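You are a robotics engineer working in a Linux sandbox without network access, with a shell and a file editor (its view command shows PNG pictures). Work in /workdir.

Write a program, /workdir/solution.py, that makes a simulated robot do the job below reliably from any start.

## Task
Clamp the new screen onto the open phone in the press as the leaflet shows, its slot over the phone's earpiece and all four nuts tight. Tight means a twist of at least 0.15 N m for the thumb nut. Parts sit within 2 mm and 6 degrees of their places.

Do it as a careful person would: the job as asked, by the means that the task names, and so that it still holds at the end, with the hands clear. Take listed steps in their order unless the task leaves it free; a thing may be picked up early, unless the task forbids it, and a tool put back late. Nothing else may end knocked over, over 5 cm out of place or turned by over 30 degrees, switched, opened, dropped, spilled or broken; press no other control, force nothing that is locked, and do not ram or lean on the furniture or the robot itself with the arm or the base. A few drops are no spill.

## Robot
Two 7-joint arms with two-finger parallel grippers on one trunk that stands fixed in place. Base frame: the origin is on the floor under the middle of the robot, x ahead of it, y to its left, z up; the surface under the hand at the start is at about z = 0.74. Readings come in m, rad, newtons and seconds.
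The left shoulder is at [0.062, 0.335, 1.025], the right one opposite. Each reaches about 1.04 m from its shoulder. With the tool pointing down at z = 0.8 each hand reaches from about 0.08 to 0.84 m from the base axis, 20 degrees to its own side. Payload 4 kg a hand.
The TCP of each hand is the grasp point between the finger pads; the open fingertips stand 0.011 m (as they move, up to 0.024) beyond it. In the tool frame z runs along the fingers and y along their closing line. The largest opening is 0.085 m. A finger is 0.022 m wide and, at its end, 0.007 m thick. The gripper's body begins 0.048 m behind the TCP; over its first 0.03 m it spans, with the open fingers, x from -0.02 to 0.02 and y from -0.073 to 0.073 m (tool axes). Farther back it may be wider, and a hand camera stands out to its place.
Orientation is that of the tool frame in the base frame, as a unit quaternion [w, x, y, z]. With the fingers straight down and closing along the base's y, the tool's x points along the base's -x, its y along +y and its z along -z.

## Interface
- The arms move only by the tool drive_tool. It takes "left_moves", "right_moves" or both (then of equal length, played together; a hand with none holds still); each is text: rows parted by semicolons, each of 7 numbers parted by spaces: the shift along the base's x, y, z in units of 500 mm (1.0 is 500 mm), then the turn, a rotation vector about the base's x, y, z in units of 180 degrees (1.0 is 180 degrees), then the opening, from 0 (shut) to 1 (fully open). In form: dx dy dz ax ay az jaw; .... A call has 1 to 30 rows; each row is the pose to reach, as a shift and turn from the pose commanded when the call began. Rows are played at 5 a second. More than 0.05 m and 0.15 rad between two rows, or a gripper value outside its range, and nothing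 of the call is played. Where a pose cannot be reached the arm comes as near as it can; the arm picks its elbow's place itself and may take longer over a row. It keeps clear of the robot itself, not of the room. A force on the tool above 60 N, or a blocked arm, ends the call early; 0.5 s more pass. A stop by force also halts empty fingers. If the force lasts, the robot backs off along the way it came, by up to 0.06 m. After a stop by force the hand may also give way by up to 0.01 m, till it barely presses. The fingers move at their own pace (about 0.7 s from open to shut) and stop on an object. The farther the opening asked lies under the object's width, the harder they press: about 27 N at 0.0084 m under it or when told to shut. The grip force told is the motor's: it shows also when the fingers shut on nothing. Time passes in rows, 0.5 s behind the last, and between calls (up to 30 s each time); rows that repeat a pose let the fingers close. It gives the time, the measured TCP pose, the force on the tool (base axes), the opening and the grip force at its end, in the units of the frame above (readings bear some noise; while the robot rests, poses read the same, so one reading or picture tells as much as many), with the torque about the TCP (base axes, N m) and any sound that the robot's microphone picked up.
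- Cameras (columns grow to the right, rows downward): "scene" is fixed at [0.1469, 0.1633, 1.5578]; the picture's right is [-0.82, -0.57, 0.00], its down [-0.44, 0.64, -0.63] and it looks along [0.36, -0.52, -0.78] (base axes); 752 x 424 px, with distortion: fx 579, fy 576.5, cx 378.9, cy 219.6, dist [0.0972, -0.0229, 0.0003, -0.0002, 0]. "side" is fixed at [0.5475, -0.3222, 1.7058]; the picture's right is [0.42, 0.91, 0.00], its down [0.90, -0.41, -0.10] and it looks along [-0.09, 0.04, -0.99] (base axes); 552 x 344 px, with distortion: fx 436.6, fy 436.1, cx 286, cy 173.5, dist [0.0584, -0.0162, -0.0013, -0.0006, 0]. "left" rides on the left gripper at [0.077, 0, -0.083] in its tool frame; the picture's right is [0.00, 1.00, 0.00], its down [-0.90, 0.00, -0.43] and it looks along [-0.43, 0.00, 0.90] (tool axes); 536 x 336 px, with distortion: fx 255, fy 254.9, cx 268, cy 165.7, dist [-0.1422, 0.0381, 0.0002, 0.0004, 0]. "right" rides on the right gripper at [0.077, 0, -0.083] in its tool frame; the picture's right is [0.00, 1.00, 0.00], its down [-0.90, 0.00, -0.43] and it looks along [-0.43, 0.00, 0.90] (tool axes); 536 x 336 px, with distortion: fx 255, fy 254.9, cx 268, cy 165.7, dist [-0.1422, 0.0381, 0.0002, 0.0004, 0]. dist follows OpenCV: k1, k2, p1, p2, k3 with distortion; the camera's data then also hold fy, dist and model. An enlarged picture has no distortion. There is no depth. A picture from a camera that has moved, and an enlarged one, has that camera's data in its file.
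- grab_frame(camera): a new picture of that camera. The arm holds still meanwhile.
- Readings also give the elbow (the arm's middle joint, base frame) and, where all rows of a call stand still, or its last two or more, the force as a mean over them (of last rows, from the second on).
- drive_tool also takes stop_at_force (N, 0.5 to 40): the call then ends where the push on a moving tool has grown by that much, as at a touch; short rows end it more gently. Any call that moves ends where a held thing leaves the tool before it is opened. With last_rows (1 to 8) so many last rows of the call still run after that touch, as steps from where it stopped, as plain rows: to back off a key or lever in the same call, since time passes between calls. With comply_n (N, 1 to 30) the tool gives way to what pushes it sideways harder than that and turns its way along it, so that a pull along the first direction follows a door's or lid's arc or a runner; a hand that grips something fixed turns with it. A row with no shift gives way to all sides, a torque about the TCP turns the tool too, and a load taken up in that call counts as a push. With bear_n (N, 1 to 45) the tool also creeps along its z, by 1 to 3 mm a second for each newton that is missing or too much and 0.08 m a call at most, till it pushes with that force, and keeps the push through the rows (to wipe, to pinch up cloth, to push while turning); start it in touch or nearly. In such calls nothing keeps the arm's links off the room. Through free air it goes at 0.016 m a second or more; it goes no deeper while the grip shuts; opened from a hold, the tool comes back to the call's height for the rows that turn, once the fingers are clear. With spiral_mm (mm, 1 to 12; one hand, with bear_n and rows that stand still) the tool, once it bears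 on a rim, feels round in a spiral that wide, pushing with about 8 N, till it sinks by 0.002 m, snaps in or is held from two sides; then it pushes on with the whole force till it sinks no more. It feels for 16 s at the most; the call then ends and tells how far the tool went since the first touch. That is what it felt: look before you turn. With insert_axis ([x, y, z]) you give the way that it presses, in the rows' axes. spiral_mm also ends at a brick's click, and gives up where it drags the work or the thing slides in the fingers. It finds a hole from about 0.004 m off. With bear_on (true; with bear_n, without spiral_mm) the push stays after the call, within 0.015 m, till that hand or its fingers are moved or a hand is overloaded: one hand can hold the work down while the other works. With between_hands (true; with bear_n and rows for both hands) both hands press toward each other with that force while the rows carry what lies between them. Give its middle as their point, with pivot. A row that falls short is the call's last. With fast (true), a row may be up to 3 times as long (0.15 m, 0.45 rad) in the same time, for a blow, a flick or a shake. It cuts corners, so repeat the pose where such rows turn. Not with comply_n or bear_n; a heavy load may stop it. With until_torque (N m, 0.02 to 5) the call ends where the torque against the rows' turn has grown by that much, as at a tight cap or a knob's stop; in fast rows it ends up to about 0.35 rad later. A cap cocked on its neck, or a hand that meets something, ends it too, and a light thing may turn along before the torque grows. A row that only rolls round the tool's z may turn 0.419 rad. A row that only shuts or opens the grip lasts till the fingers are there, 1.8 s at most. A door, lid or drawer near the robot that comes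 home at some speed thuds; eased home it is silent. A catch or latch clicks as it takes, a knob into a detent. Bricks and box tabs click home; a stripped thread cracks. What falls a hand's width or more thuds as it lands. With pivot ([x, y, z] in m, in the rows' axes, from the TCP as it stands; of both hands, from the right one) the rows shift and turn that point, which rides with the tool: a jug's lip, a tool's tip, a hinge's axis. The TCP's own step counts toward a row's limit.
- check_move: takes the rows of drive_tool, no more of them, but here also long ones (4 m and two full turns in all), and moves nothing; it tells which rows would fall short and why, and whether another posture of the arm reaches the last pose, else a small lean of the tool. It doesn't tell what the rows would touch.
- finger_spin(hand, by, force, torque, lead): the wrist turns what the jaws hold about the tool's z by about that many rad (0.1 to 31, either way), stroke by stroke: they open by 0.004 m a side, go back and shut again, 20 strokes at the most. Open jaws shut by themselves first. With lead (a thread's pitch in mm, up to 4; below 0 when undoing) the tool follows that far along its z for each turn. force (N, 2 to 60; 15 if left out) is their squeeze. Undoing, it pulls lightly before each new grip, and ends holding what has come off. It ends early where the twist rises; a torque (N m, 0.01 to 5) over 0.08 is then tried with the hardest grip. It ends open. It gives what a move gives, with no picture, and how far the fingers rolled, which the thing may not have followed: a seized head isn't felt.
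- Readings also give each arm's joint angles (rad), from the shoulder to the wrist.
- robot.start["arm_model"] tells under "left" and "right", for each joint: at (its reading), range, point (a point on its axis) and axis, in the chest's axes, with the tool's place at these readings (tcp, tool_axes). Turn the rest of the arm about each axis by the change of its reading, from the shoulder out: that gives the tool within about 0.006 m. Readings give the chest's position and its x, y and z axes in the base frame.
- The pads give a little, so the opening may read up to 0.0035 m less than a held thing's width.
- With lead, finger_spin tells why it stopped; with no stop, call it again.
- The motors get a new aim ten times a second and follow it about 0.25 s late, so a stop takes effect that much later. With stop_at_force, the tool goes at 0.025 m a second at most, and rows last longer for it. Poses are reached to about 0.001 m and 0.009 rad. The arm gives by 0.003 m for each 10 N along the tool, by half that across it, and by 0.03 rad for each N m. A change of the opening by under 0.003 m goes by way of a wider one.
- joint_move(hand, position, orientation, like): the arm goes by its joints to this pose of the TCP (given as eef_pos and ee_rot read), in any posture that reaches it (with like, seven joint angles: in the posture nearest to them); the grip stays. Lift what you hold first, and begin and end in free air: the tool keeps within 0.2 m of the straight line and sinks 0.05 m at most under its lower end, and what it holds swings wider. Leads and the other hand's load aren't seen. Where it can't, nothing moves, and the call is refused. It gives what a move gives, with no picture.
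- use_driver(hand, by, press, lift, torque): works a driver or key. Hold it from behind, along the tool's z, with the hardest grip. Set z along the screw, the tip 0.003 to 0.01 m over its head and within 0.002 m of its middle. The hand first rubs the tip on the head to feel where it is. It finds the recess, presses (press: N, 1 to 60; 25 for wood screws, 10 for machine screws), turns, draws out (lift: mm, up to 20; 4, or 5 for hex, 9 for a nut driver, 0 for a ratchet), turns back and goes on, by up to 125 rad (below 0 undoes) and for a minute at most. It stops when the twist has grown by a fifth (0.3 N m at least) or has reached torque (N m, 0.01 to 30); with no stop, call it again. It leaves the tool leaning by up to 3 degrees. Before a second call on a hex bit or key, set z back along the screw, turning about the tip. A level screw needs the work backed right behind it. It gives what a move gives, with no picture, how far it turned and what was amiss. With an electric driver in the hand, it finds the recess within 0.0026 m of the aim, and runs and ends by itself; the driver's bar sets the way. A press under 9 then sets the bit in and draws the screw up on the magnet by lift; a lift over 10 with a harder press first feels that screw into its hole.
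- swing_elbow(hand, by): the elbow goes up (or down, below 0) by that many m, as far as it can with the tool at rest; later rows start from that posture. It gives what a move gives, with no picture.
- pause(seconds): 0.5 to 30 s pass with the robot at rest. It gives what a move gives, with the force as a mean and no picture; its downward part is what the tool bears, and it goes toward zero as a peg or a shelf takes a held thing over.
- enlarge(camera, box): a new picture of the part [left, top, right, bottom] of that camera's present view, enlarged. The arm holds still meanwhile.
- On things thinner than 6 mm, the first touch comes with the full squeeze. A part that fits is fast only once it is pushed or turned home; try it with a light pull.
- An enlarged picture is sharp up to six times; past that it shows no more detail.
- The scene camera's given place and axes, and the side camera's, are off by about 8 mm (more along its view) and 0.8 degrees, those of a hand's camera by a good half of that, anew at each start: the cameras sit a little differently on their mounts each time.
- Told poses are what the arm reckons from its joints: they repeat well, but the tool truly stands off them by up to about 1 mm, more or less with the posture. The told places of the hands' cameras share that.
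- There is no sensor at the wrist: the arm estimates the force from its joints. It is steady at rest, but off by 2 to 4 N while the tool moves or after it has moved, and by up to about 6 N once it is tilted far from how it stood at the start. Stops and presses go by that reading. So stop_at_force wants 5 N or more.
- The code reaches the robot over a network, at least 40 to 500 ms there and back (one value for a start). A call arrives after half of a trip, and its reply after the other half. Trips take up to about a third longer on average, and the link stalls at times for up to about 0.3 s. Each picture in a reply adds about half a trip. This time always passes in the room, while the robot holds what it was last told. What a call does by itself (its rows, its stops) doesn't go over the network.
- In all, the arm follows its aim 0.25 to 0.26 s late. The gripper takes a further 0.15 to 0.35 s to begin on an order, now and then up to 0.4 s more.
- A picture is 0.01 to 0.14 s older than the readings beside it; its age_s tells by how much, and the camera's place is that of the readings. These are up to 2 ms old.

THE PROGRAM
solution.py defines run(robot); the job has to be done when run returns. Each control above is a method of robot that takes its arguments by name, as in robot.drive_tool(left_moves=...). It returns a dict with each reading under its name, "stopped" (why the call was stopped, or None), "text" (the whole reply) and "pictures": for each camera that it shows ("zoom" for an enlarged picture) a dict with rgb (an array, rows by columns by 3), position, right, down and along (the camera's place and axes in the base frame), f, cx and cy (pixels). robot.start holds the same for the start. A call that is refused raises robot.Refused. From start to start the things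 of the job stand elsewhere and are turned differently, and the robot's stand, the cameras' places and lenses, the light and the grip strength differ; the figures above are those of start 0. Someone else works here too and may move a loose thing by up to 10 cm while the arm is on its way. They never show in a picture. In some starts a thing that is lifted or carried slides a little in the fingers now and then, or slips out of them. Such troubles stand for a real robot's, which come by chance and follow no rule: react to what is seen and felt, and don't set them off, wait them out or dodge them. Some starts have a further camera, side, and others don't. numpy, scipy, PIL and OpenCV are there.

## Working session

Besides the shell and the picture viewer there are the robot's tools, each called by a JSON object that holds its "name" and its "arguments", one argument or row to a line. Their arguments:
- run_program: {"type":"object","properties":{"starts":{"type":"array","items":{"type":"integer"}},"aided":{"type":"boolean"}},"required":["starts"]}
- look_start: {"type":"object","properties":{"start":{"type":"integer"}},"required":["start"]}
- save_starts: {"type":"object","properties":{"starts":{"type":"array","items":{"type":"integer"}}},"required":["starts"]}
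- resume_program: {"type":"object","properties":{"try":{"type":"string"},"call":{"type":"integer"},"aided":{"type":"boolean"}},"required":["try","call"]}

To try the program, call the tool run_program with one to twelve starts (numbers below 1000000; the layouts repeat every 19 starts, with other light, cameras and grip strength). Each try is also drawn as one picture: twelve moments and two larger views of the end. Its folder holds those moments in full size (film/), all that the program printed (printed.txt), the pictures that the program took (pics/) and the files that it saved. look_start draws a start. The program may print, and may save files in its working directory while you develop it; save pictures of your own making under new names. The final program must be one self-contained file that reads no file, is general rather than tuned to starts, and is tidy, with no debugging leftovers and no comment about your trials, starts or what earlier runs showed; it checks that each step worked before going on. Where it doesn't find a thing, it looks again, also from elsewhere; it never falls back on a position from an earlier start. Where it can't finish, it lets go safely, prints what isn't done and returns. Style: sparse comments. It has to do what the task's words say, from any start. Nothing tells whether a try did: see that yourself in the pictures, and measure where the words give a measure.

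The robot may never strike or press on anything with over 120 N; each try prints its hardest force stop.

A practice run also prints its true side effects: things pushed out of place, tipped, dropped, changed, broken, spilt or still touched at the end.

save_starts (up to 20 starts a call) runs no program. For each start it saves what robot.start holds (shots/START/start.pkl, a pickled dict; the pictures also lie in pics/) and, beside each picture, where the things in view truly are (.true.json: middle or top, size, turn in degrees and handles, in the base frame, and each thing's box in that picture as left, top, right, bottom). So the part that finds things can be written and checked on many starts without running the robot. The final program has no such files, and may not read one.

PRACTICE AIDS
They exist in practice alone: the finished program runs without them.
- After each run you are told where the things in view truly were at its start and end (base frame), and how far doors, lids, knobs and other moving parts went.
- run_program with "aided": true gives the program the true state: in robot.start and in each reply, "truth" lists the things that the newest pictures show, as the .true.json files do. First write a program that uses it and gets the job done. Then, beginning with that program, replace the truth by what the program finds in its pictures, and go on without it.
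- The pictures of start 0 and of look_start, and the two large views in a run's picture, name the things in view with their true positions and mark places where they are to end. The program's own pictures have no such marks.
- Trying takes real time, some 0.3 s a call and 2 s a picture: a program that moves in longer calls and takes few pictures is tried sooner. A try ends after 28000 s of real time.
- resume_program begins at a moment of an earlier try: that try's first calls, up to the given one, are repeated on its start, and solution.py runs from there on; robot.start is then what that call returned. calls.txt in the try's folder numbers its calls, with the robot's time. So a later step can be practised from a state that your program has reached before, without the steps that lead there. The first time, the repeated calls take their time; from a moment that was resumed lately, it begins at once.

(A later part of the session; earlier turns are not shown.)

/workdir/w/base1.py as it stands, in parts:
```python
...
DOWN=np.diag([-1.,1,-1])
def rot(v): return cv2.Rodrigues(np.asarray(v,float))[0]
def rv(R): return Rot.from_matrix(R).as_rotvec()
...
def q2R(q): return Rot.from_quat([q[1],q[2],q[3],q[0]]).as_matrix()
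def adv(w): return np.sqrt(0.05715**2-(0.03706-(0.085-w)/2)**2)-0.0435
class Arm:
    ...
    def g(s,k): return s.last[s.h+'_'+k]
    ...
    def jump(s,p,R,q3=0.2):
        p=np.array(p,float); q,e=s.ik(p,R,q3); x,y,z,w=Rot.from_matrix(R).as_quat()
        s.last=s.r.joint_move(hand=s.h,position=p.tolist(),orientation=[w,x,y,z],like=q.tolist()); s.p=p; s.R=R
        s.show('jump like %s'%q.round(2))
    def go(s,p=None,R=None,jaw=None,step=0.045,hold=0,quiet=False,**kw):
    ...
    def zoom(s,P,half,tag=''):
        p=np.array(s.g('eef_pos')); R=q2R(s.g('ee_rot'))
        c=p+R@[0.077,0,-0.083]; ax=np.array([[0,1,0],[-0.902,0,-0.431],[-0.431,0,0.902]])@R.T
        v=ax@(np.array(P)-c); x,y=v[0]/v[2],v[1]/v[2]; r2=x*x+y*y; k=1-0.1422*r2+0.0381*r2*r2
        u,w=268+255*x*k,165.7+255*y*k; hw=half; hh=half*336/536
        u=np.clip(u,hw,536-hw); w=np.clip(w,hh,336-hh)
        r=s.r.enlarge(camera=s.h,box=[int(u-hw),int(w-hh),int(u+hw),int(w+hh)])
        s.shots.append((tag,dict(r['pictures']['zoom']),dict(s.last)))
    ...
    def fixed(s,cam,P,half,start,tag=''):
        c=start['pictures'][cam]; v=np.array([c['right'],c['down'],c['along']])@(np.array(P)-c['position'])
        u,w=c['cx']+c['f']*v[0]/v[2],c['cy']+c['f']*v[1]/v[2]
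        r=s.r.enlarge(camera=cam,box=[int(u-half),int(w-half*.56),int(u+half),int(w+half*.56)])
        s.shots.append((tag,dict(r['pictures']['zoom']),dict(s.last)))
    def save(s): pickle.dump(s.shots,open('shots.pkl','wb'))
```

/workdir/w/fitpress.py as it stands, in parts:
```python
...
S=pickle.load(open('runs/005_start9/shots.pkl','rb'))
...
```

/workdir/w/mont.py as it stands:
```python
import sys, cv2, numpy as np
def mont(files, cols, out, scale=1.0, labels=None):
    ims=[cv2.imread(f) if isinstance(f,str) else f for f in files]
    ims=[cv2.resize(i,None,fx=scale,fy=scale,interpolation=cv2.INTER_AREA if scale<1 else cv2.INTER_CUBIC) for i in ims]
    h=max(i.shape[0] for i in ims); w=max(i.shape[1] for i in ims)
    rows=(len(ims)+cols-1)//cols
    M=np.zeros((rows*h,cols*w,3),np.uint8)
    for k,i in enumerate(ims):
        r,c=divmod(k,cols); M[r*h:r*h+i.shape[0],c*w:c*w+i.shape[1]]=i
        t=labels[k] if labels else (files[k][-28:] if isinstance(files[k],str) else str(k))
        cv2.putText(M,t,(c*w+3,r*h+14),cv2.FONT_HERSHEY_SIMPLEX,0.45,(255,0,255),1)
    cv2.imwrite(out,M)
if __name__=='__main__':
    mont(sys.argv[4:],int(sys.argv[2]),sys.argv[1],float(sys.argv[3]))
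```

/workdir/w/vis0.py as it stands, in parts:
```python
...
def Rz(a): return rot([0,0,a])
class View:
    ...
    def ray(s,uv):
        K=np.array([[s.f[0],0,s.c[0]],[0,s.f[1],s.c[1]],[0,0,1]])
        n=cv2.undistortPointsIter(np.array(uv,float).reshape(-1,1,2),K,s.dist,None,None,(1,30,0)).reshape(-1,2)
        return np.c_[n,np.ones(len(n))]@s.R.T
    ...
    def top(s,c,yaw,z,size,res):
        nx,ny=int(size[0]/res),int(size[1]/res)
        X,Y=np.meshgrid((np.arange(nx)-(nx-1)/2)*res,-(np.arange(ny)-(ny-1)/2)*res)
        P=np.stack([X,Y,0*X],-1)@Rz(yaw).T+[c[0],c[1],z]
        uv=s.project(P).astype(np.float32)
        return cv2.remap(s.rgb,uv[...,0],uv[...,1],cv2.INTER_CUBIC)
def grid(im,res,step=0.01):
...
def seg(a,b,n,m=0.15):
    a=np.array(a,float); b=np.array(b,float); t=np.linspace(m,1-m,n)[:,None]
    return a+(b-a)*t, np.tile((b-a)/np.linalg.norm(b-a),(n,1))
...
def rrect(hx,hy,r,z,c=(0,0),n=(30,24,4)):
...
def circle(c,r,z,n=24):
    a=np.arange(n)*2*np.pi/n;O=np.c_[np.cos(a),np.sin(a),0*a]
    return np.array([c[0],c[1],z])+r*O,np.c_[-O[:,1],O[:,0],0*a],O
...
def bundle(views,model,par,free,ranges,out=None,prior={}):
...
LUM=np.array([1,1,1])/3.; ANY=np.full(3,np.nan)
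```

View /workdir/w/a.png

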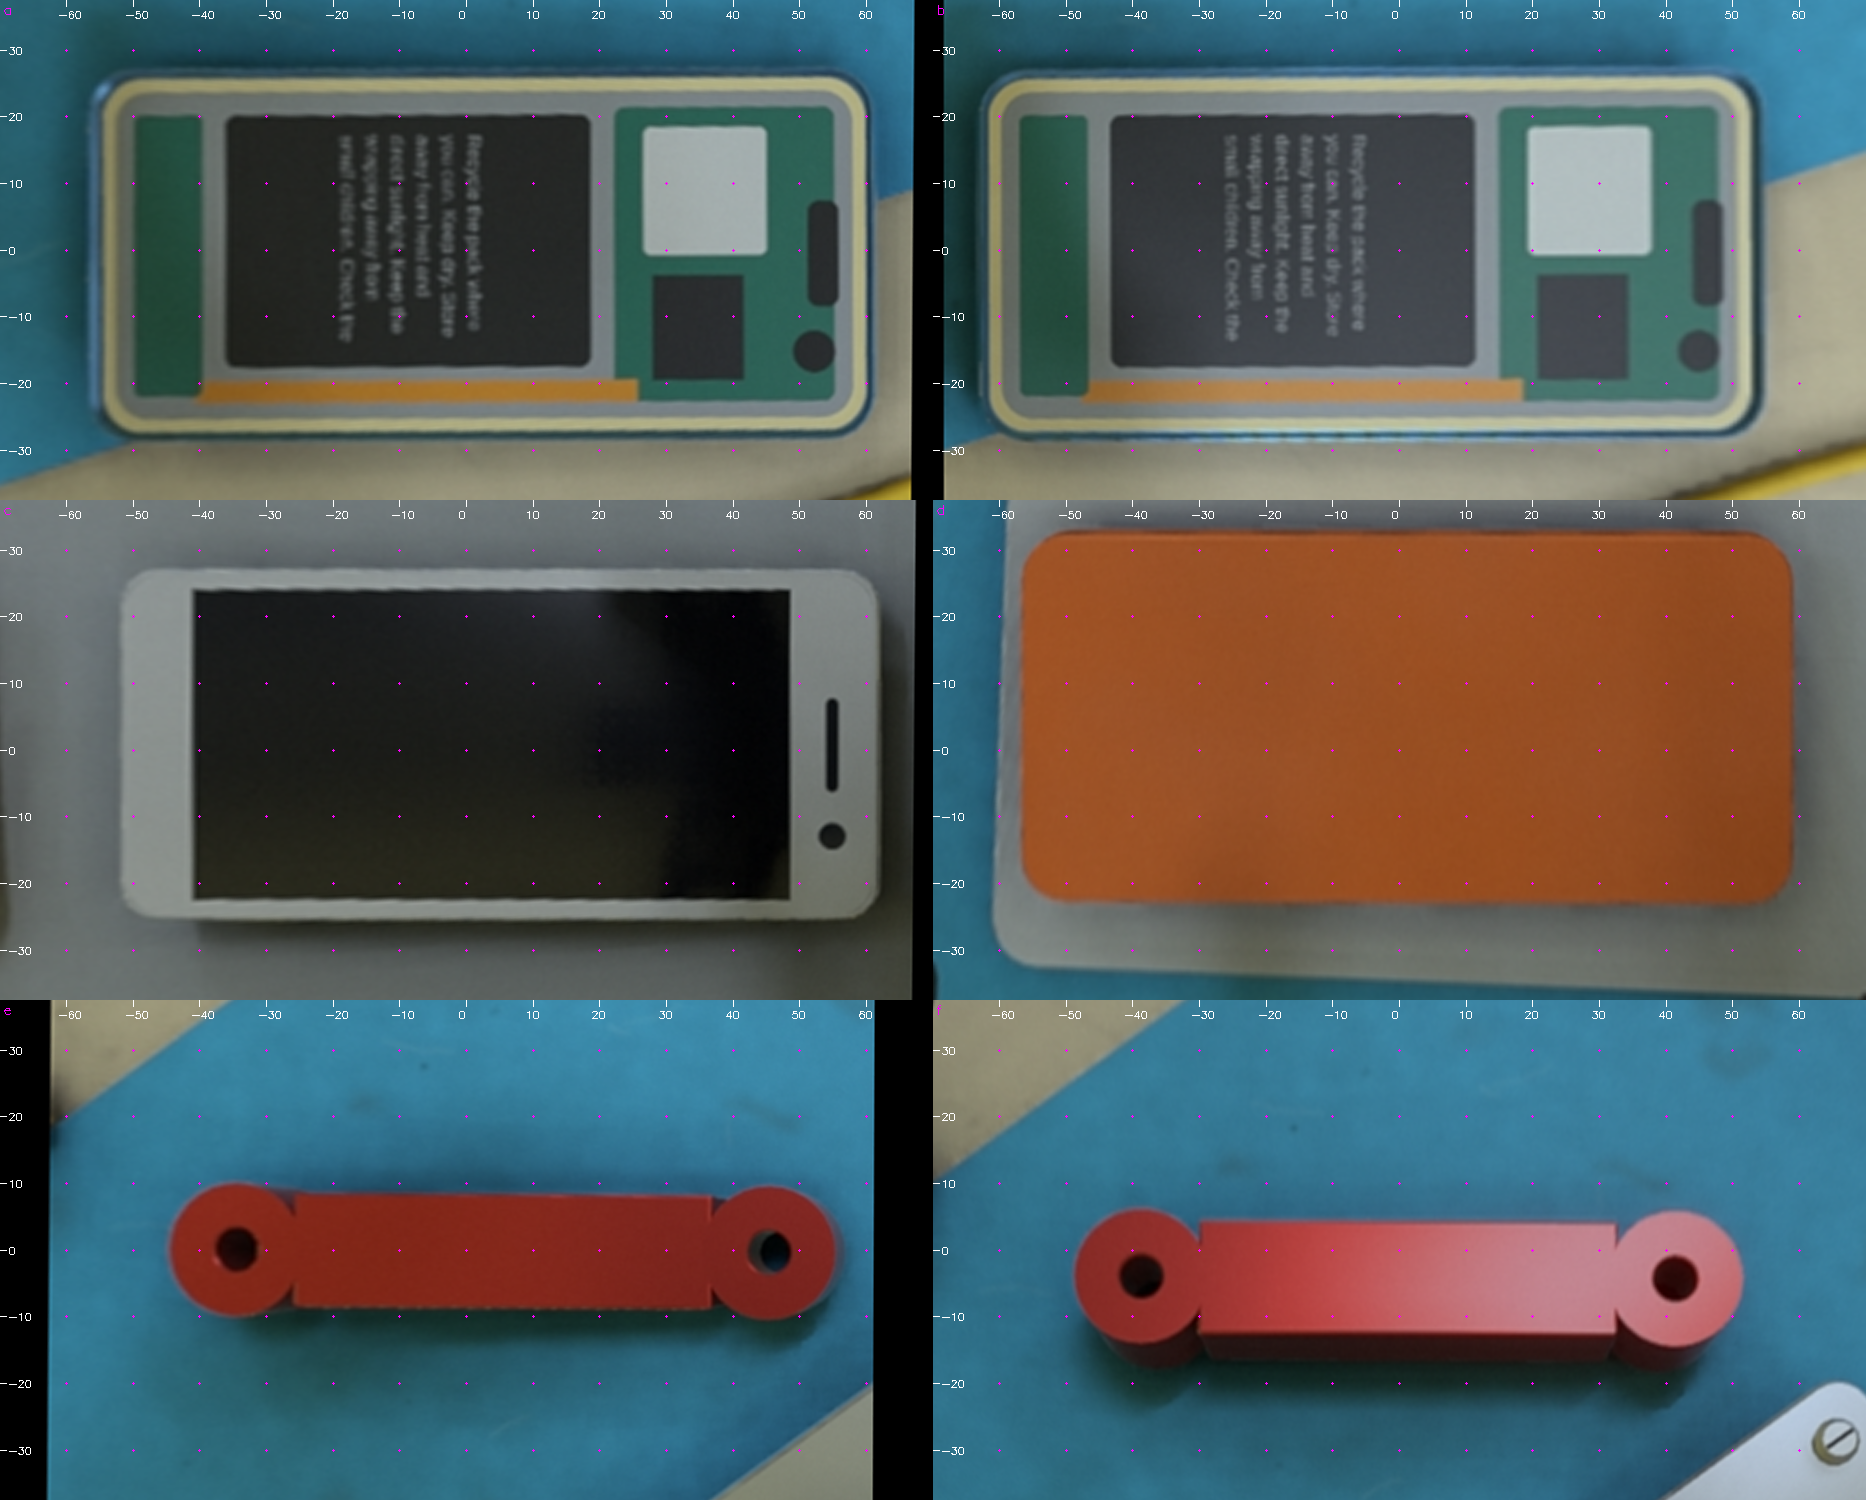

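View /workdir/w/b.png

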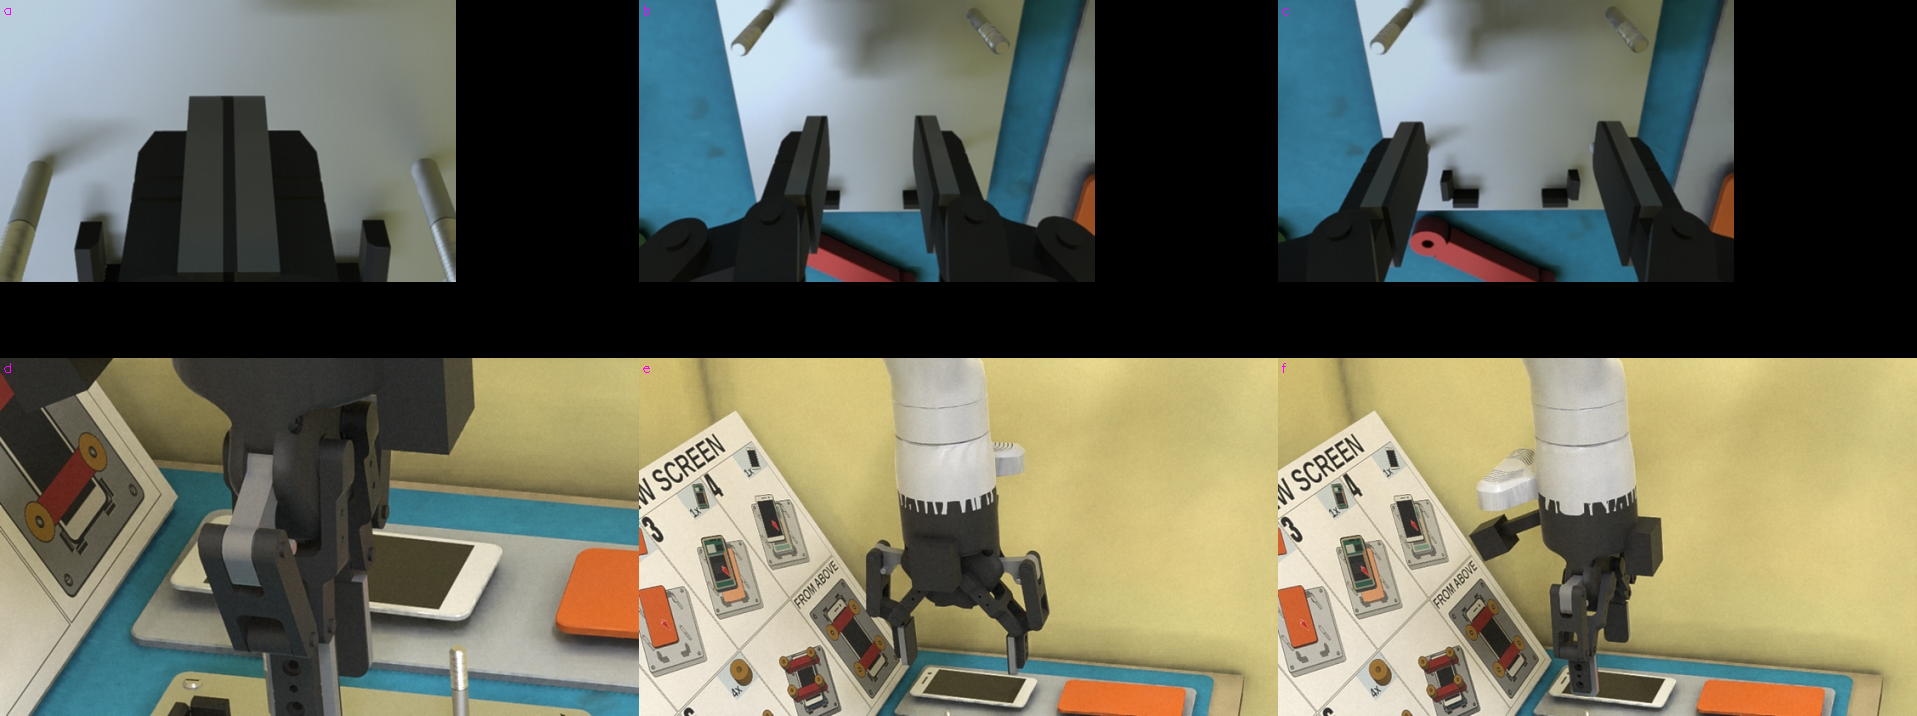

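```bash
cd /workdir; python3 - <<'EOF'
src=open('w/fitpress.py').read().split("STUD=0")[0]
exec(src)
par=pickle.load(open('w/presspar.pkl','rb')); par['half']=0.5; par['z']=0.754
S2=pickle.load(open('runs/006_start9/shots.pkl','rb'))
V=[View(S2[i][1]) for i in range(8)]
STUD=1
F=['x','y','yaw']+C+['hx','hy','r','gx','gy','gt','gh','a0','a1','b0','b1','b_guide','b_plate','sx','sy']
V+=[View(S[i][1]) for i in (2,3,4,5,8,9,10,11,14,15,16,17)]
bundle(V,model,par,F+['ch','cv','sr'],[0.001,0.0007,0.0005])
pickle.dump(par,open('w/presspar2.pkl','wb'))
corr=np.array([par[c] for c in C])
ims=[]
for i,c,yaw,z in ((20,[0.505,-0.057],162,0.749),(21,[0.505,-0.057],162,0.749),(23,[0.611,-0.447],-2,0.755),(25,[0.459,-0.447],2,0.757),(27,[0.441,-0.291],54,0.754),(28,[0.441,-0.291],54,0.754)):
    ims.append(grid(View(S2[i][1],corr,.5).top(c,np.radians(yaw),z,(0.14,0.075),0.00015),0.00015))
mont(ims,2,'w/a.png',1,list('abcdef'))
# finger silhouette in tool frame, plane x=+0.011 (pad side) 
from base1 import q2R
for i,uvs in ((8,[(190,97),(265,97),(155,131),(300,131),(138,152),(318,152),(125,280),(336,280),(179,270),(280,270)]),):
    v=View(S2[i][1],corr,.5); p=np.array(S2[i][2]['right_eef_pos']); R=q2R(S2[i][2]['right_ee_rot'])
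    d=v.ray(np.array(uvs)/0.85)@R; o=(v.p-p)@R; print('cam in tool',o)
    for x in (0.011,0.0075): print((o+d*((x-o[0])/d[:,0])[:,None])*1000)
EOF
```

```text
{'guide': (2861, 0.01, 0.26), 'plate': (940, -0.01, 0.3), 'stud': (719, 0.06, 0.37)}
x=571.28 y=-304.31 yaw=-0.54 c0=-0.65 c1=-3.00 c2=3.88 c3=-5.90 c4=2.61 c5=3.53 hx=77.72 hy=61.76 r=5.82 gx=61.72 gy=29.56 gt=4.99 gh=8.56 a0=48.67 a1=61.64 b0=16.49 b1=29.49 b_guide=-0.28 b_plate=0.33 sx=34.21 sy=42.26 ch=1.84 cv=1.45 sr=2.89
cam in tool [ 0.0786 -0.0008 -0.0777]
[[ 11.      -5.8322  21.848 ]
 [ 11.       5.4512  21.7637]
 [ 11.     -10.4647  13.4492]
 [ 11.       9.9579  13.3039]
 [ 11.     -12.4162   8.7711]
 [ 11.      11.9745   8.6024]
 [ 11.     -11.7281 -13.5814]
 [ 11.      11.4953 -13.7202]
 [ 11.      -5.8496 -12.1776]
 [ 11.       5.4323 -12.2457]]
[[  7.5     -6.0914  27.0014]
 [  7.5      5.7764  26.9128]
 [  7.5    -10.9638  18.1677]
 [  7.5     10.5165  18.0149]
 [  7.5    -13.0164  13.2474]
 [  7.5     12.6376  13.0699]
 [  7.5    -12.2926 -10.2628]
 [  7.5     12.1335 -10.4087]
 [  7.5     -6.1097  -8.7863]
 [  7.5      5.7565  -8.8579]]
```

View /workdir/w/a.png

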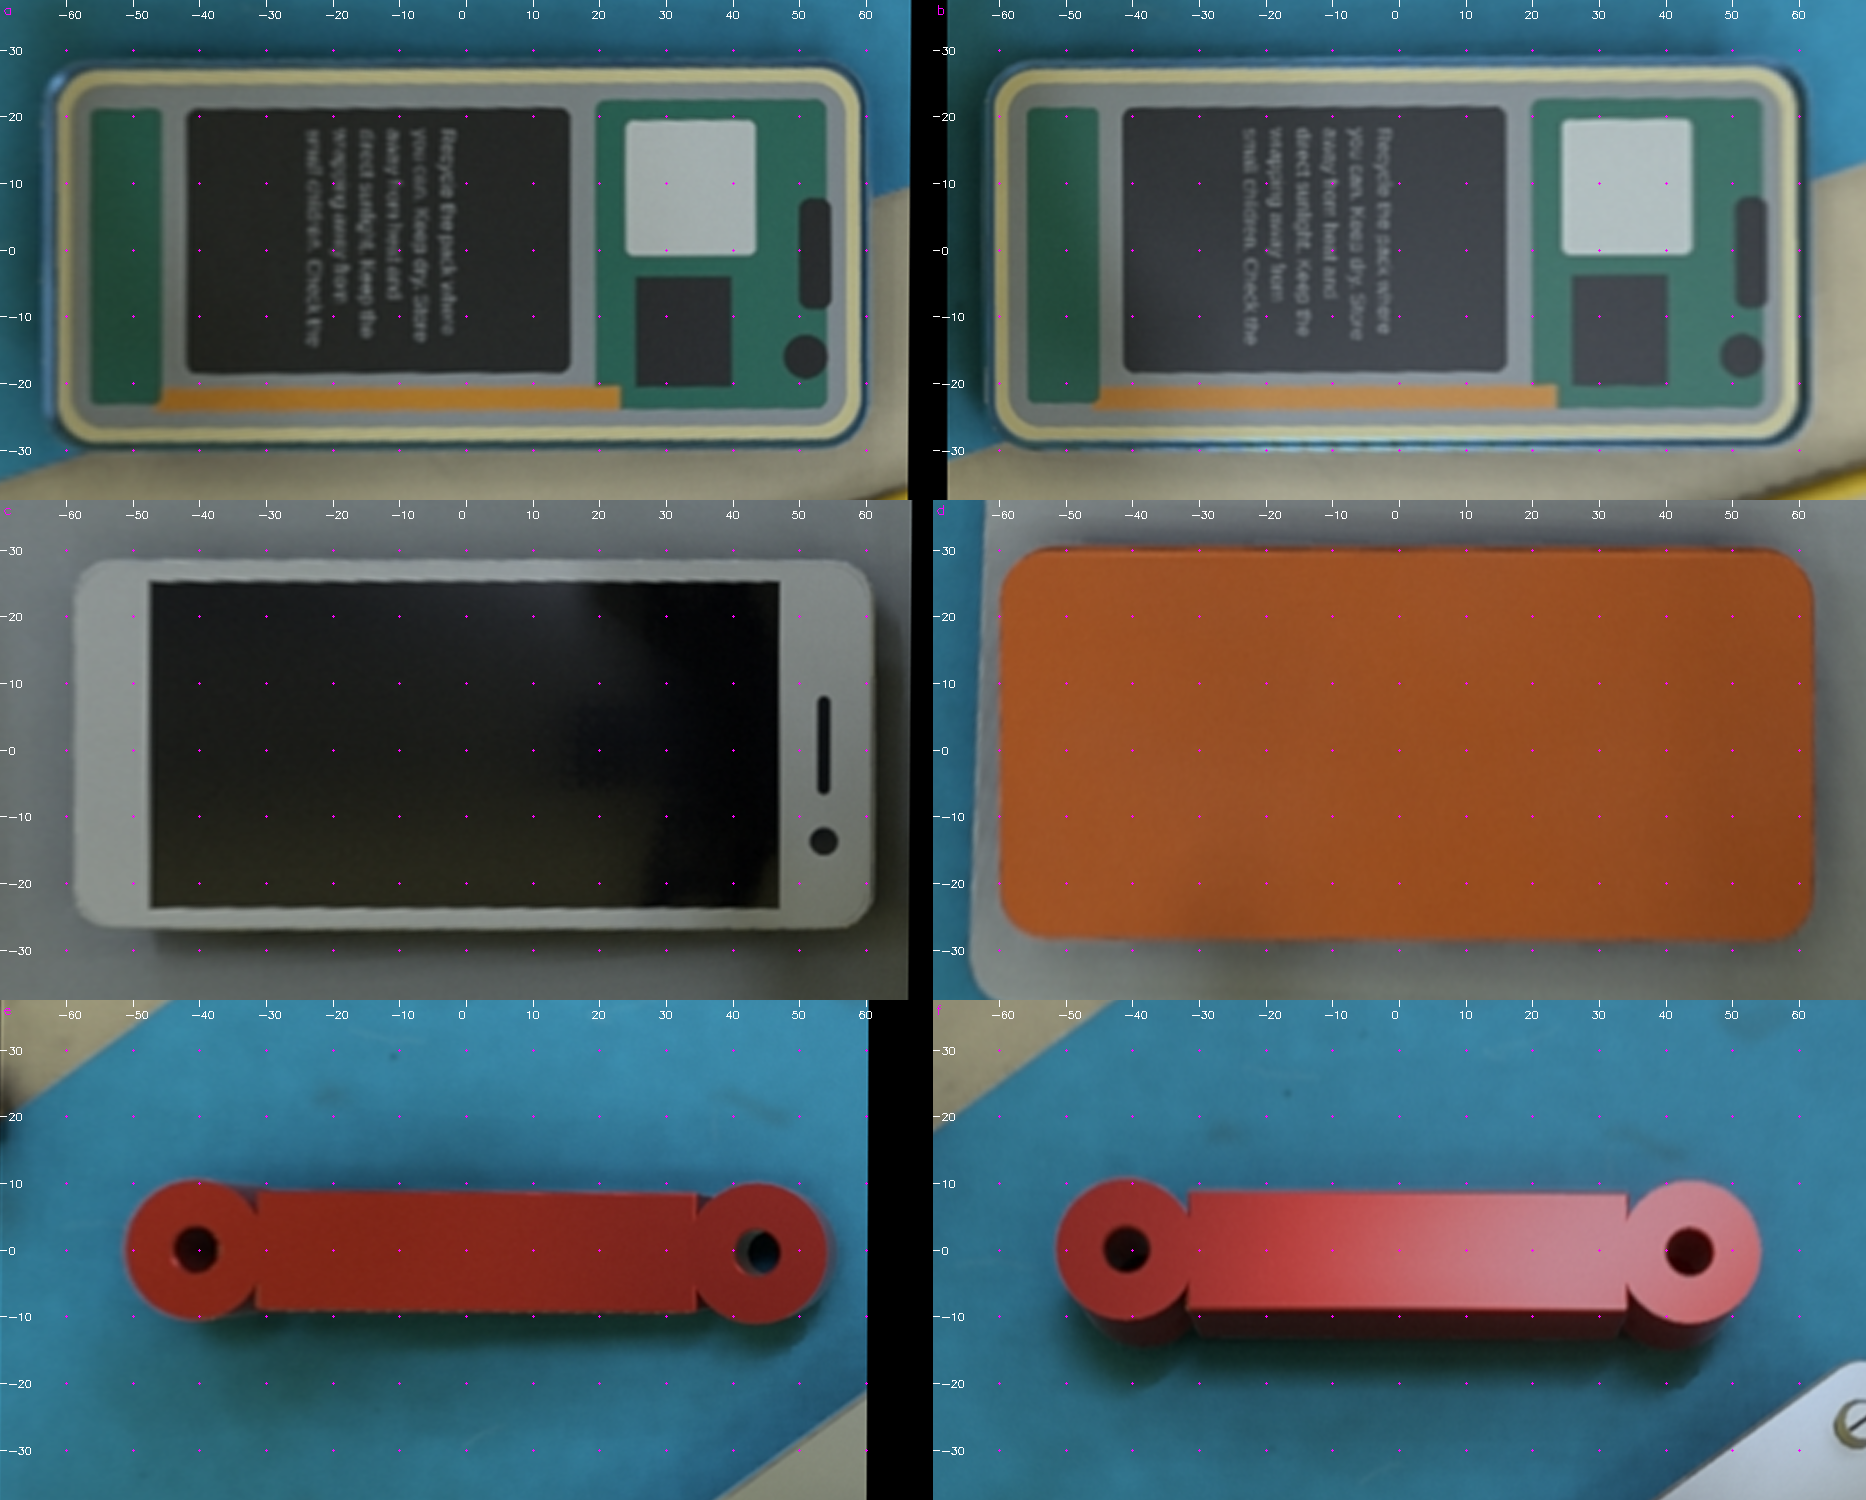

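```bash
cd /workdir; cat > w/fitparts.py <<'EOF'
import pickle,sys
sys.path.insert(0,'w')
from mont import mont
from vis0 import *
P0=pickle.load(open('w/presspar2.pkl','rb')); base={k:P0[k] for k in P0 if k[0]=='c' and k[1].isdigit()}; base['half']=0.5
S=pickle.load(open('runs/005_start9/shots.pkl','rb')); S2=pickle.load(open('runs/006_start9/shots.pkl','rb'))
def wrap(f):
    def model(p,v,k):
        R=Rz(p['yaw']); t=np.array([p['x']+p.get('dx%d'%k,0),p['y']+p.get('dy%d'%k,0),p['z']]); cam=(v.p-t)@R
        return [(P@R.T+t,T@R.T,O@R.T,vis if vis is not None else np.ones(len(P),bool),W,n) for P,T,O,vis,W,n in f(p,cam)]
    return model
def box(p,n,W,z=0,nn=(12,10,0)):
    return rrect((p[n+'x1']-p[n+'x0'])/2,(p[n+'y1']-p[n+'y0'])/2,0.002,z,((p[n+'x1']+p[n+'x0'])/2,(p[n+'y1']+p[n+'y0'])/2),nn)+(None,W,n)
def addbox(p,n,v):
    p.update({n+k:x/1000 for k,x in zip(('x0','x1','y0','y1'),v)}); return [n+k for k in('x0','x1','y0','y1')]
p=dict(base,x=0.5055,y=-0.0567,z=0.749,yaw=np.radians(162),ox=0.060,oy=0.028,ix=0.058,iy=0.026,orr=0.006)
F=addbox(p,'bat',(-41,16.6,-18,21.8))+addbox(p,'wh',(24.6,44.3,-0.2,20))+addbox(p,'ch',(26.3,40.5,-20,-3.4))+addbox(p,'lo',(-55.4,-44.7,-22.5,21.8))+addbox(p,'up',(20.3,54.8,-23.2,23))
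def phone(p,cam):
    return [box(p,'bat',LUM),box(p,'wh',-LUM),box(p,'ch',np.array([0,1,0.])),box(p,'lo',np.array([1,0,0.])),box(p,'up',np.array([1,0,0.])),
     rrect(p['ix'],p['iy'],0.005,0)+(None,np.array([.6,.4,-.6]),'in'),rrect(p['ox'],p['oy'],p['orr'],0)+(lambda P,O:(((cam-P)*O).sum(1)<0,))(*[rrect(p['ox'],p['oy'],p['orr'],0)[i] for i in (0,2)])+(np.array([-1,0,0.]),'out')]
ims=bundle([View(S2[i][1]) for i in (20,21,22)]+[View(S[i][1]) for i in (33,34)],wrap(phone),p,['x','y','z','yaw','ox','oy','ix','iy','orr']+F,[0.001,0.0007,0.0005],1)[1:2]
p=dict(base,x=0.612,y=-0.446,z=0.755,yaw=np.radians(-2),ox=0.0595,oy=0.0275,r=0.006,sx=0.0525,sl=0.0075,cx=0.0525,cy=-0.0145,cr=0.002,b_d=0.)
F=addbox(p,'d',(-48.5,46,-24.5,24.5))
def screen(p,cam):
    P,T,O=rrect(p['ox'],p['oy'],p['r'],0); P[:,2]-=0.002*(((cam-P)*O).sum(1)>0)
    return [box(p,'d',LUM,0,(30,20,0)),(P,T,O,None,-LUM,'out'),rrect(p['sl']*0+0.001,p['sl'],0.001,0,(p['sx'],0),(1,8,0))+(None,LUM,'slot'),circle((p['cx'],p['cy']),p['cr'],0,12)+(None,LUM,'cam')]
ims+=bundle([View(S2[i][1]) for i in (23,24)]+[View(S[i][1]) for i in (36,37,39)],wrap(screen),p,['x','y','z','yaw','ox','oy','r','sx','sl','cx','cy','cr']+F,[0.001,0.0007,0.0005],1)[:1]
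p=dict(base,x=0.460,y=-0.446,z=0.757,yaw=np.radians(2),ox=0.061,oy=0.029,r=0.007)
def pad(p,cam):
    P,T,O=rrect(p['ox'],p['oy'],p['r'],0); P[:,2]-=0.004*(((cam-P)*O).sum(1)>0)
    return [(P,T,O,None,np.array([-.7,0,.7]),'out')]
ims+=bundle([View(S2[i][1]) for i in (25,26)]+[View(S[i][1]) for i in (40,)],wrap(pad),p,['x','y','z','yaw','ox','oy','r'],[0.001,0.0007,0.0005],1)[:1]
p=dict(base,x=0.4418,y=-0.290,z=0.754,yaw=np.radians(54),s=0.0422,R=0.0105,r=0.0034,w=0.009)
def bar(p,cam):
    o=[]
    for s in(-1,1):
        P,T,O=circle((s*p['s'],0),p['R'],0,36); o.append((P,T,O,(s*O[:,0]>-.6)&(((cam-P)*O).sum(1)<0),np.array([-1,.3,.3]),'ring'))
        o.append(circle((s*p['s'],0),p['r'],0)+(None,np.array([1,0,0.]),'hole'))
        P,T=seg([-.033,s*p['w'],0],[.033,s*p['w'],0],20,.05); O=np.tile([0,s,0.],(20,1)); o.append((P,T,O,None,np.array([-1,0,0.]),'side'))
    return o
ims+=bundle([View(S2[i][1]) for i in (27,28)],wrap(bar),p,['x','y','z','yaw','s','R','r','w'],[0.001,0.0007,0.0005],1)[1:]
p=dict(base,x=0.554,y=-0.165,z=0.755,yaw=0,R=0.012,r=0.003)
def nut(p,cam):
    return [circle((0,0),p['R'],0,97)+(None,np.array([-1,0,0.]),'rim'),circle((0,0),p['r'],0)+(None,np.array([1,0,0.]),'hole')]
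ims+=bundle([View(S[i][1]) for i in (28,)],wrap(nut),p,['x','y','R','r'],[0.003,0.002,0.001,0.0007,0.0005],1)
mont(ims,3,'w/a.png',0.6,list('abcde'))
EOF
python3 w/fitparts.py
```

```text
{'bat': (167, -0.0, 0.27), 'ch': (176, 0.01, 0.37), 'in': (486, -0.03, 0.25), 'lo': (176, 0.02, 0.23), 'out': (369, -0.07, 0.33), 'up': (167, 0.05, 0.26), 'wh': (176, -0.0, 0.32)}
x=506.17 y=-56.63 z=749.26 yaw=2830.00 ox=59.98 oy=27.78 ix=57.96 iy=25.75 orr=6.40 batx0=-40.79 batx1=16.68 baty0=-17.71 baty1=22.06 whx0=24.91 whx1=44.39 why0=-0.16 why1=20.02 chx0=26.35 chx1=40.76 chy0=-19.84 chy1=-3.26 lox0=-55.09 lox1=-44.30 loy0=-22.15 loy1=22.07 upx0=20.35 upx1=55.21 upy0=-23.17 upy1=23.18
{'cam': (36, 0.03, 0.21), 'd': (266, -0.03, 0.22), 'out': (310, 0.08, 0.4), 'slot': (56, -0.04, 0.24)}
x=612.34 y=-445.98 z=755.80 yaw=-37.16 ox=59.70 oy=27.50 r=6.01 sx=52.43 sl=7.33 cx=52.47 cy=-14.56 cr=2.10 dx0=-48.20 dx1=45.88 dy0=-24.64 dy1=24.24
{'out': (342, -0.02, 0.33)}
x=460.09 y=-446.47 z=756.64 yaw=33.51 ox=61.22 oy=28.94 r=7.72
{'hole': (94, -0.1, 0.23), 'ring': (61, -0.01, 0.25), 'side': (80, -0.04, 0.5)}
x=441.95 y=-289.96 z=754.03 yaw=937.32 s=42.21 R=10.69 r=3.43 w=8.98
{'hole': (24, -0.01, 0.29), 'rim': (94, 0.1, 1.19)}
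x=553.86 y=-164.45 R=12.37 r=3.37
```

View /workdir/w/a.png

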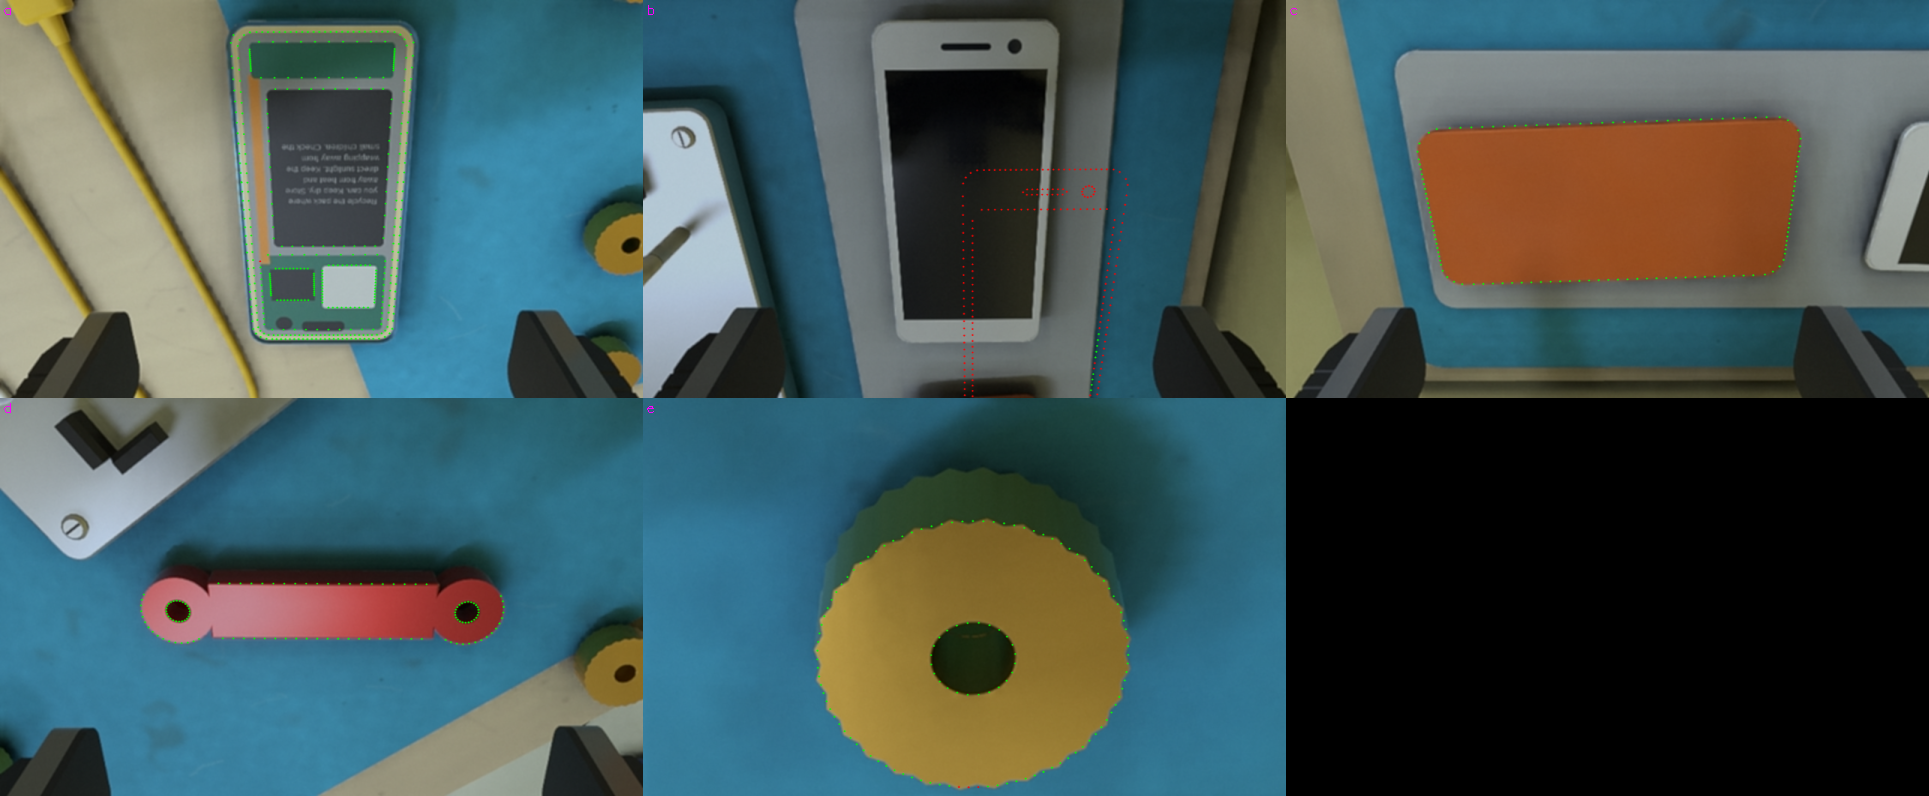

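```bash
cd /workdir; sed -i "s/p.get('dx%d'%k,0)/0/; s/p.get('dy%d'%k,0)/0/" w/fitparts.py; python3 w/fitparts.py | sed -n 3,4p
cat >> w/base1.py <<'EOF'
    def fine(s,p,R,tol=0.00025,n=4):
        p=np.array(p,float); s.go(p,R,quiet=True,hold=1); log=[]
        for k in range(n+1):
            e=p-s.g('eef_pos'); w=rv(R@q2R(s.g('ee_rot')).T); log.append((e*1000).round(1).tolist()+(w*1000).round(0).tolist())
            if k==n or (np.linalg.norm(e)<tol and np.linalg.norm(w)<0.004): break
            s.go(s.p+e,rot(w)@s.R,quiet=True,hold=1)
        print('fine',log)
EOF
cat w/base1.py > solution.py; cat >> solution.py <<'EOF'
C=np.array([0.5713,-0.3043,0.7537])
def tip(w): return 0.0108+adv(w)
def pick(a,xy,yaw,w,ztip,q3=0.4,under=0.005):
    R=Rz(yaw)@DOWN; z=ztip+tip(w)
    a.jump([*xy,0.85],R,q3); a.go([*xy,z+0.025],R,jaw=min(1,(w+0.012)/0.085),quiet=True)
    a.fine([*xy,z],R); a.go(jaw=(w-under)/0.085,hold=2); a.go([*xy,0.85],R)
def run(robot):
    a=Arm(robot,'right'); l=Arm(robot,'left'); st=robot.start
    l.go([0.38,0.42,1.1])
    R=Rz(np.pi)@DOWN
    for name,xy,yaw,w,ztip,zrel in (('pad',(0.4601,-0.4465),181.9,0.058,0.7530,0.0),('phone',(0.5062,-0.0566),342.15,0.058,0.7435,0.0055),('screen',(0.6123,-0.4460),177.87,0.055,0.7525,0.0115)):
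        pick(a,xy,np.radians(yaw),w,ztip)
        a.jump(C+[0,0,0.085],R,0.3); a.zoom(a.p-[0,0,.02],230,name)
        a.fine(C+[0,0,zrel+tip(w)+0.012],R); a.zoom(a.p-[0,0,.02],230,name)
        a.go(a.p-[0,0,0.015],stop_at_force=5,step=0.002)
        print(name,'tip above plate',a.g('eef_pos')[2]-tip(w)-C[2])
        a.fixed('scene',C,60,st,name)
        a.go(jaw=(w+0.01)/0.085,hold=1); a.go(C+[0,0,0.085]); a.zoom(C,170,name)
    for xy,yaw,sx in (((0.4420,-0.2900),233.7,1),((0.638,-0.1735),267,-1)):
        w=0.018; pick(a,xy,np.radians(yaw),w,0.744,under=0.007); R=Rz(1.5*np.pi)@DOWN; P=C+[sx*0.0342,0,0]
        a.jump(P+[0,0,0.085],R,0.3)
        a.fine(P+[0,0,0.034+0.003+0.002+tip(w)],R); a.zoom(a.p-[0,0,.02],200,'bar')
        a.go(a.p-[0,0,0.028],stop_at_force=6,step=0.002)
        print('bar tip above plate',a.g('eef_pos')[2]-tip(w)-C[2])
        a.fixed('scene',C,60,st,'bar')
        a.go(jaw=(w+0.01)/0.085,hold=1); a.go(P+[0,0,0.085]); a.zoom(C,170,'bar')
    w=0.0245; pick(a,(0.5539,-0.1645),np.pi,w,0.7445,under=0.006); R=Rz(np.pi)@DOWN; P=C+[-0.0342,0.0422,0]
    a.jump(P+[0,0,0.085],R,0.3)
    a.fine(P+[0,0,0.034+0.003+0.0025+tip(w)],R); a.zoom(a.p-[0,0,.02],70,'nut'); a.fixed('scene',P+[0,0,.03],25,st,'nut')
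    a.go(a.p-[0,0,0.012],stop_at_force=6,step=0.001)
    print('nut tip above plate',a.g('eef_pos')[2]-tip(w)-C[2])
    a.zoom(a.p-[0,0,.02],70,'nut'); a.fixed('scene',P+[0,0,.03],25,st,'nut')
    a.save()
EOF
```

```text
{'cam': (60, 0.05, 0.22), 'd': (441, 0.02, 0.18), 'out': (539, -0.01, 0.32), 'slot': (90, 0.08, 0.17)}
x=612.33 y=-446.15 z=755.82 yaw=-35.11 ox=59.64 oy=27.50 r=6.00 sx=52.43 sl=7.34 cx=52.44 cy=-14.52 cr=2.09 dx0=-48.20 dx1=45.82 dy0=-24.50 dy1=24.33
```

{"name": "run_program", "arguments": {
  "starts": [9]
}}

```text
start 9: the program ran to its end; ended at 157 s after 121 calls; force stops 0; side effects: sp nut3 is still touched; picture: runs/007_start9/film.png
truly, at the start (base frame, m): press pad middle [0.459, -0.447, 0.755], turned -88.0 degrees; open phone middle [0.505, -0.057, 0.746], turned 72.0 degrees; new screen middle [0.611, -0.447, 0.754], turned -92.0 degrees; pressure bar middle [0.637, -0.174, 0.748], turned 87.0 degrees; pressure bar middle [0.441, -0.291, 0.748], turned -126.0 degrees; thumb nut middle [0.46, -0.156, 0.749], turned 69.0 degrees; thumb nut middle [0.4, -0.145, 0.749], turned -169.0 degrees; thumb nut middle [0.368, -0.353, 0.747], turned -16.0 degrees; thumb nut middle [0.553, -0.165, 0.749], turned 174.0 degrees; yellow patch lead middle [0.488, 0.025, 0.742]; white patch lead middle [0.489, 0.133, 0.742]; yellow usb plug middle [0.607, 0.003, 0.744], turned -90.0 degrees; long parts mat middle [0.535, -0.447, 0.747], turned -90.0 degrees; yellow barrel plug middle [0.608, 0.047, 0.745], turned -90.0 degrees; white usb plug middle [0.607, 0.111, 0.744], turned -90.0 degrees; blue patch lead middle [0.488, 0.241, 0.743]
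truly, at the end (base frame, m): press pad middle [0.57, -0.305, 0.756], turned -90.0 degrees; open phone middle [0.57, -0.305, 0.762], turned -90.0 degrees; new screen middle [0.619, -0.439, 0.754], turned -80.0 degrees; pressure bar middle [0.536, -0.305, 0.771], turned 90.0 degrees; pressure bar middle [0.604, -0.305, 0.771], turned -89.0 degrees; thumb nut middle [0.46, -0.156, 0.749], turned 69.0 degrees; thumb nut middle [0.4, -0.145, 0.749], turned -169.0 degrees; thumb nut middle [0.368, -0.353, 0.747], turned -16.0 degrees; thumb nut middle [0.536, -0.263, 0.792], turned 179.0 degrees; long parts mat middle [0.535, -0.447, 0.747], turned -90.0 degrees; leaflet middle [0.791, -0.29, 0.875], turned -90.0 degrees; yellow usb plug middle [0.607, 0.003, 0.744], turned -90.0 degrees; yellow patch lead middle [0.488, 0.025, 0.742]; yellow barrel plug middle [0.608, 0.047, 0.745], turned -90.0 degrees; white usb plug middle [0.607, 0.111, 0.744], turned -90.0 degrees; white patch lead middle [0.489, 0.133, 0.742]
.25  0.64  0.3   1.7  -0.24  0.83  1.73] 
fine [[0.4, 0.2, 0.1, -3.0, -3.0, -1.0], [-0.8, -0.1, -0.1, 4.0, 7.0, -3.0], [0.1, -0.2, -0.1, -4.0, -4.0, 7.0], [0.1, -0.1, 0.2, 7.0, -1.0, -3.0], [0.3, -0.2, -0.4, -3.0, 6.0, -3.0]]
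t 134.2 err [0. 0. 0.] [0. 0. 0.] pos [0.5369, -0.3047, 0.7911] F [-0.1, -0.2, 1.8] op 0.0182 42.3 q [ 0.21  0.72  0.25  1.74 -0.26  0.7   1.75] stopped in row 15 (right hand): the force on the tool changed by as much as was asked; the commanded pose now lies on the row's line, as far along as the tool got  ["stopped in row 15 (right hand): the force on the tool changed by as much as was asked; the commanded pose now lies on the row's line, as far along as the tool got"]
bar tip above plate 0.013060987911780897
t 135.6 err [ 0.  -0.1  0. ] [0. 0. 0.] pos [0.5369, -0.3048, 0.7911] F [0.3, 0.2, 1.2] op 0.0281 0.0 q [ 0.21  0.72  0.25  1.74 -0.26  0.7   1.75]   
t 136.6 err [-0.4  0.2 -0.2] [0. 0. 0.] pos [0.5367, -0.3041, 0.8385] F [0.2, -0.2, -0.1] op 0.0281 0.1 q [ 0.22  0.64  0.27  1.71 -0.22  0.82  1.72]   
t 142.6 err [0.1 0.5 0.2] [ 0.  0. -2.] pos [0.554, -0.164, 0.8502] F [0.6, -0.1, -0.1] op 0.0281 0.1 q [ 0.56  0.71  0.4   1.53 -0.32  0.96 -0.06]  jump like [ 0.56  0.72  0.4   1.53 -0.32  0.96 -0.07] 
fine [[0.4, 0.4, -0.1, 0.0, 0.0, 2.0], [-0.5, -0.4, 0.4, 0.0, 0.0, 2.0], [-0.3, 0.0, -0.5, 0.0, 0.0, 2.0], [0.1, -0.2, 0.6, 0.0, 0.0, -8.0], [0.2, -0.1, -0.3, 0.0, 0.0, 2.0]]
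t 150.9 err [ 0.   0.2 -0.6] [ 0.  0. -0.] pos [0.5536, -0.1645, 0.7685] F [-1.1, 0.1, 1.0] op 0.0238 24.0 q [ 0.53  0.84  0.34  1.59 -0.37  0.78 -0.03]   
t 151.8 err [-0.8 -0.1 -0.2] [ 0.  0. -2.] pos [0.5531, -0.1646, 0.8498] F [1.6, -0.3, -1.4] op 0.0238 24.0 q [ 0.55  0.71  0.38  1.53 -0.3   0.96 -0.08]   
t 153.2 err [-0.3 -0.3  0.3] [ 2. -0. -2.] pos [0.5368, -0.2624, 0.839] F [0.1, 2.3, 1.5] op 0.0238 23.9 q [ 0.32  0.65  0.28  1.69 -0.23  0.84  0.06]  jump like [ 0.33  0.65  0.3   1.69 -0.24  0.84  0.07] 
fine [[0.1, 0.1, -0.1, 0.0, 0.0, 2.0]]
t 156.8 err [0. 0. 0.] [0. 0. 0.] pos [0.5367, -0.2627, 0.8118] F [2.3, -0.7, 0.9] op 0.0238 24.1 q [ 0.31  0.69  0.26  1.71 -0.24  0.77  0.07] stopped in row 10 (right hand): the force on the tool changed by as much as was asked; the commanded pose now lies on the row's line, as far along as the tool got  ["stopped in row 10 (right hand): the force on the tool changed by as much as was asked; the commanded pose now lies on the row's line, as far along as the tool got"]
nut tip above plate 0.03405719076393898
```

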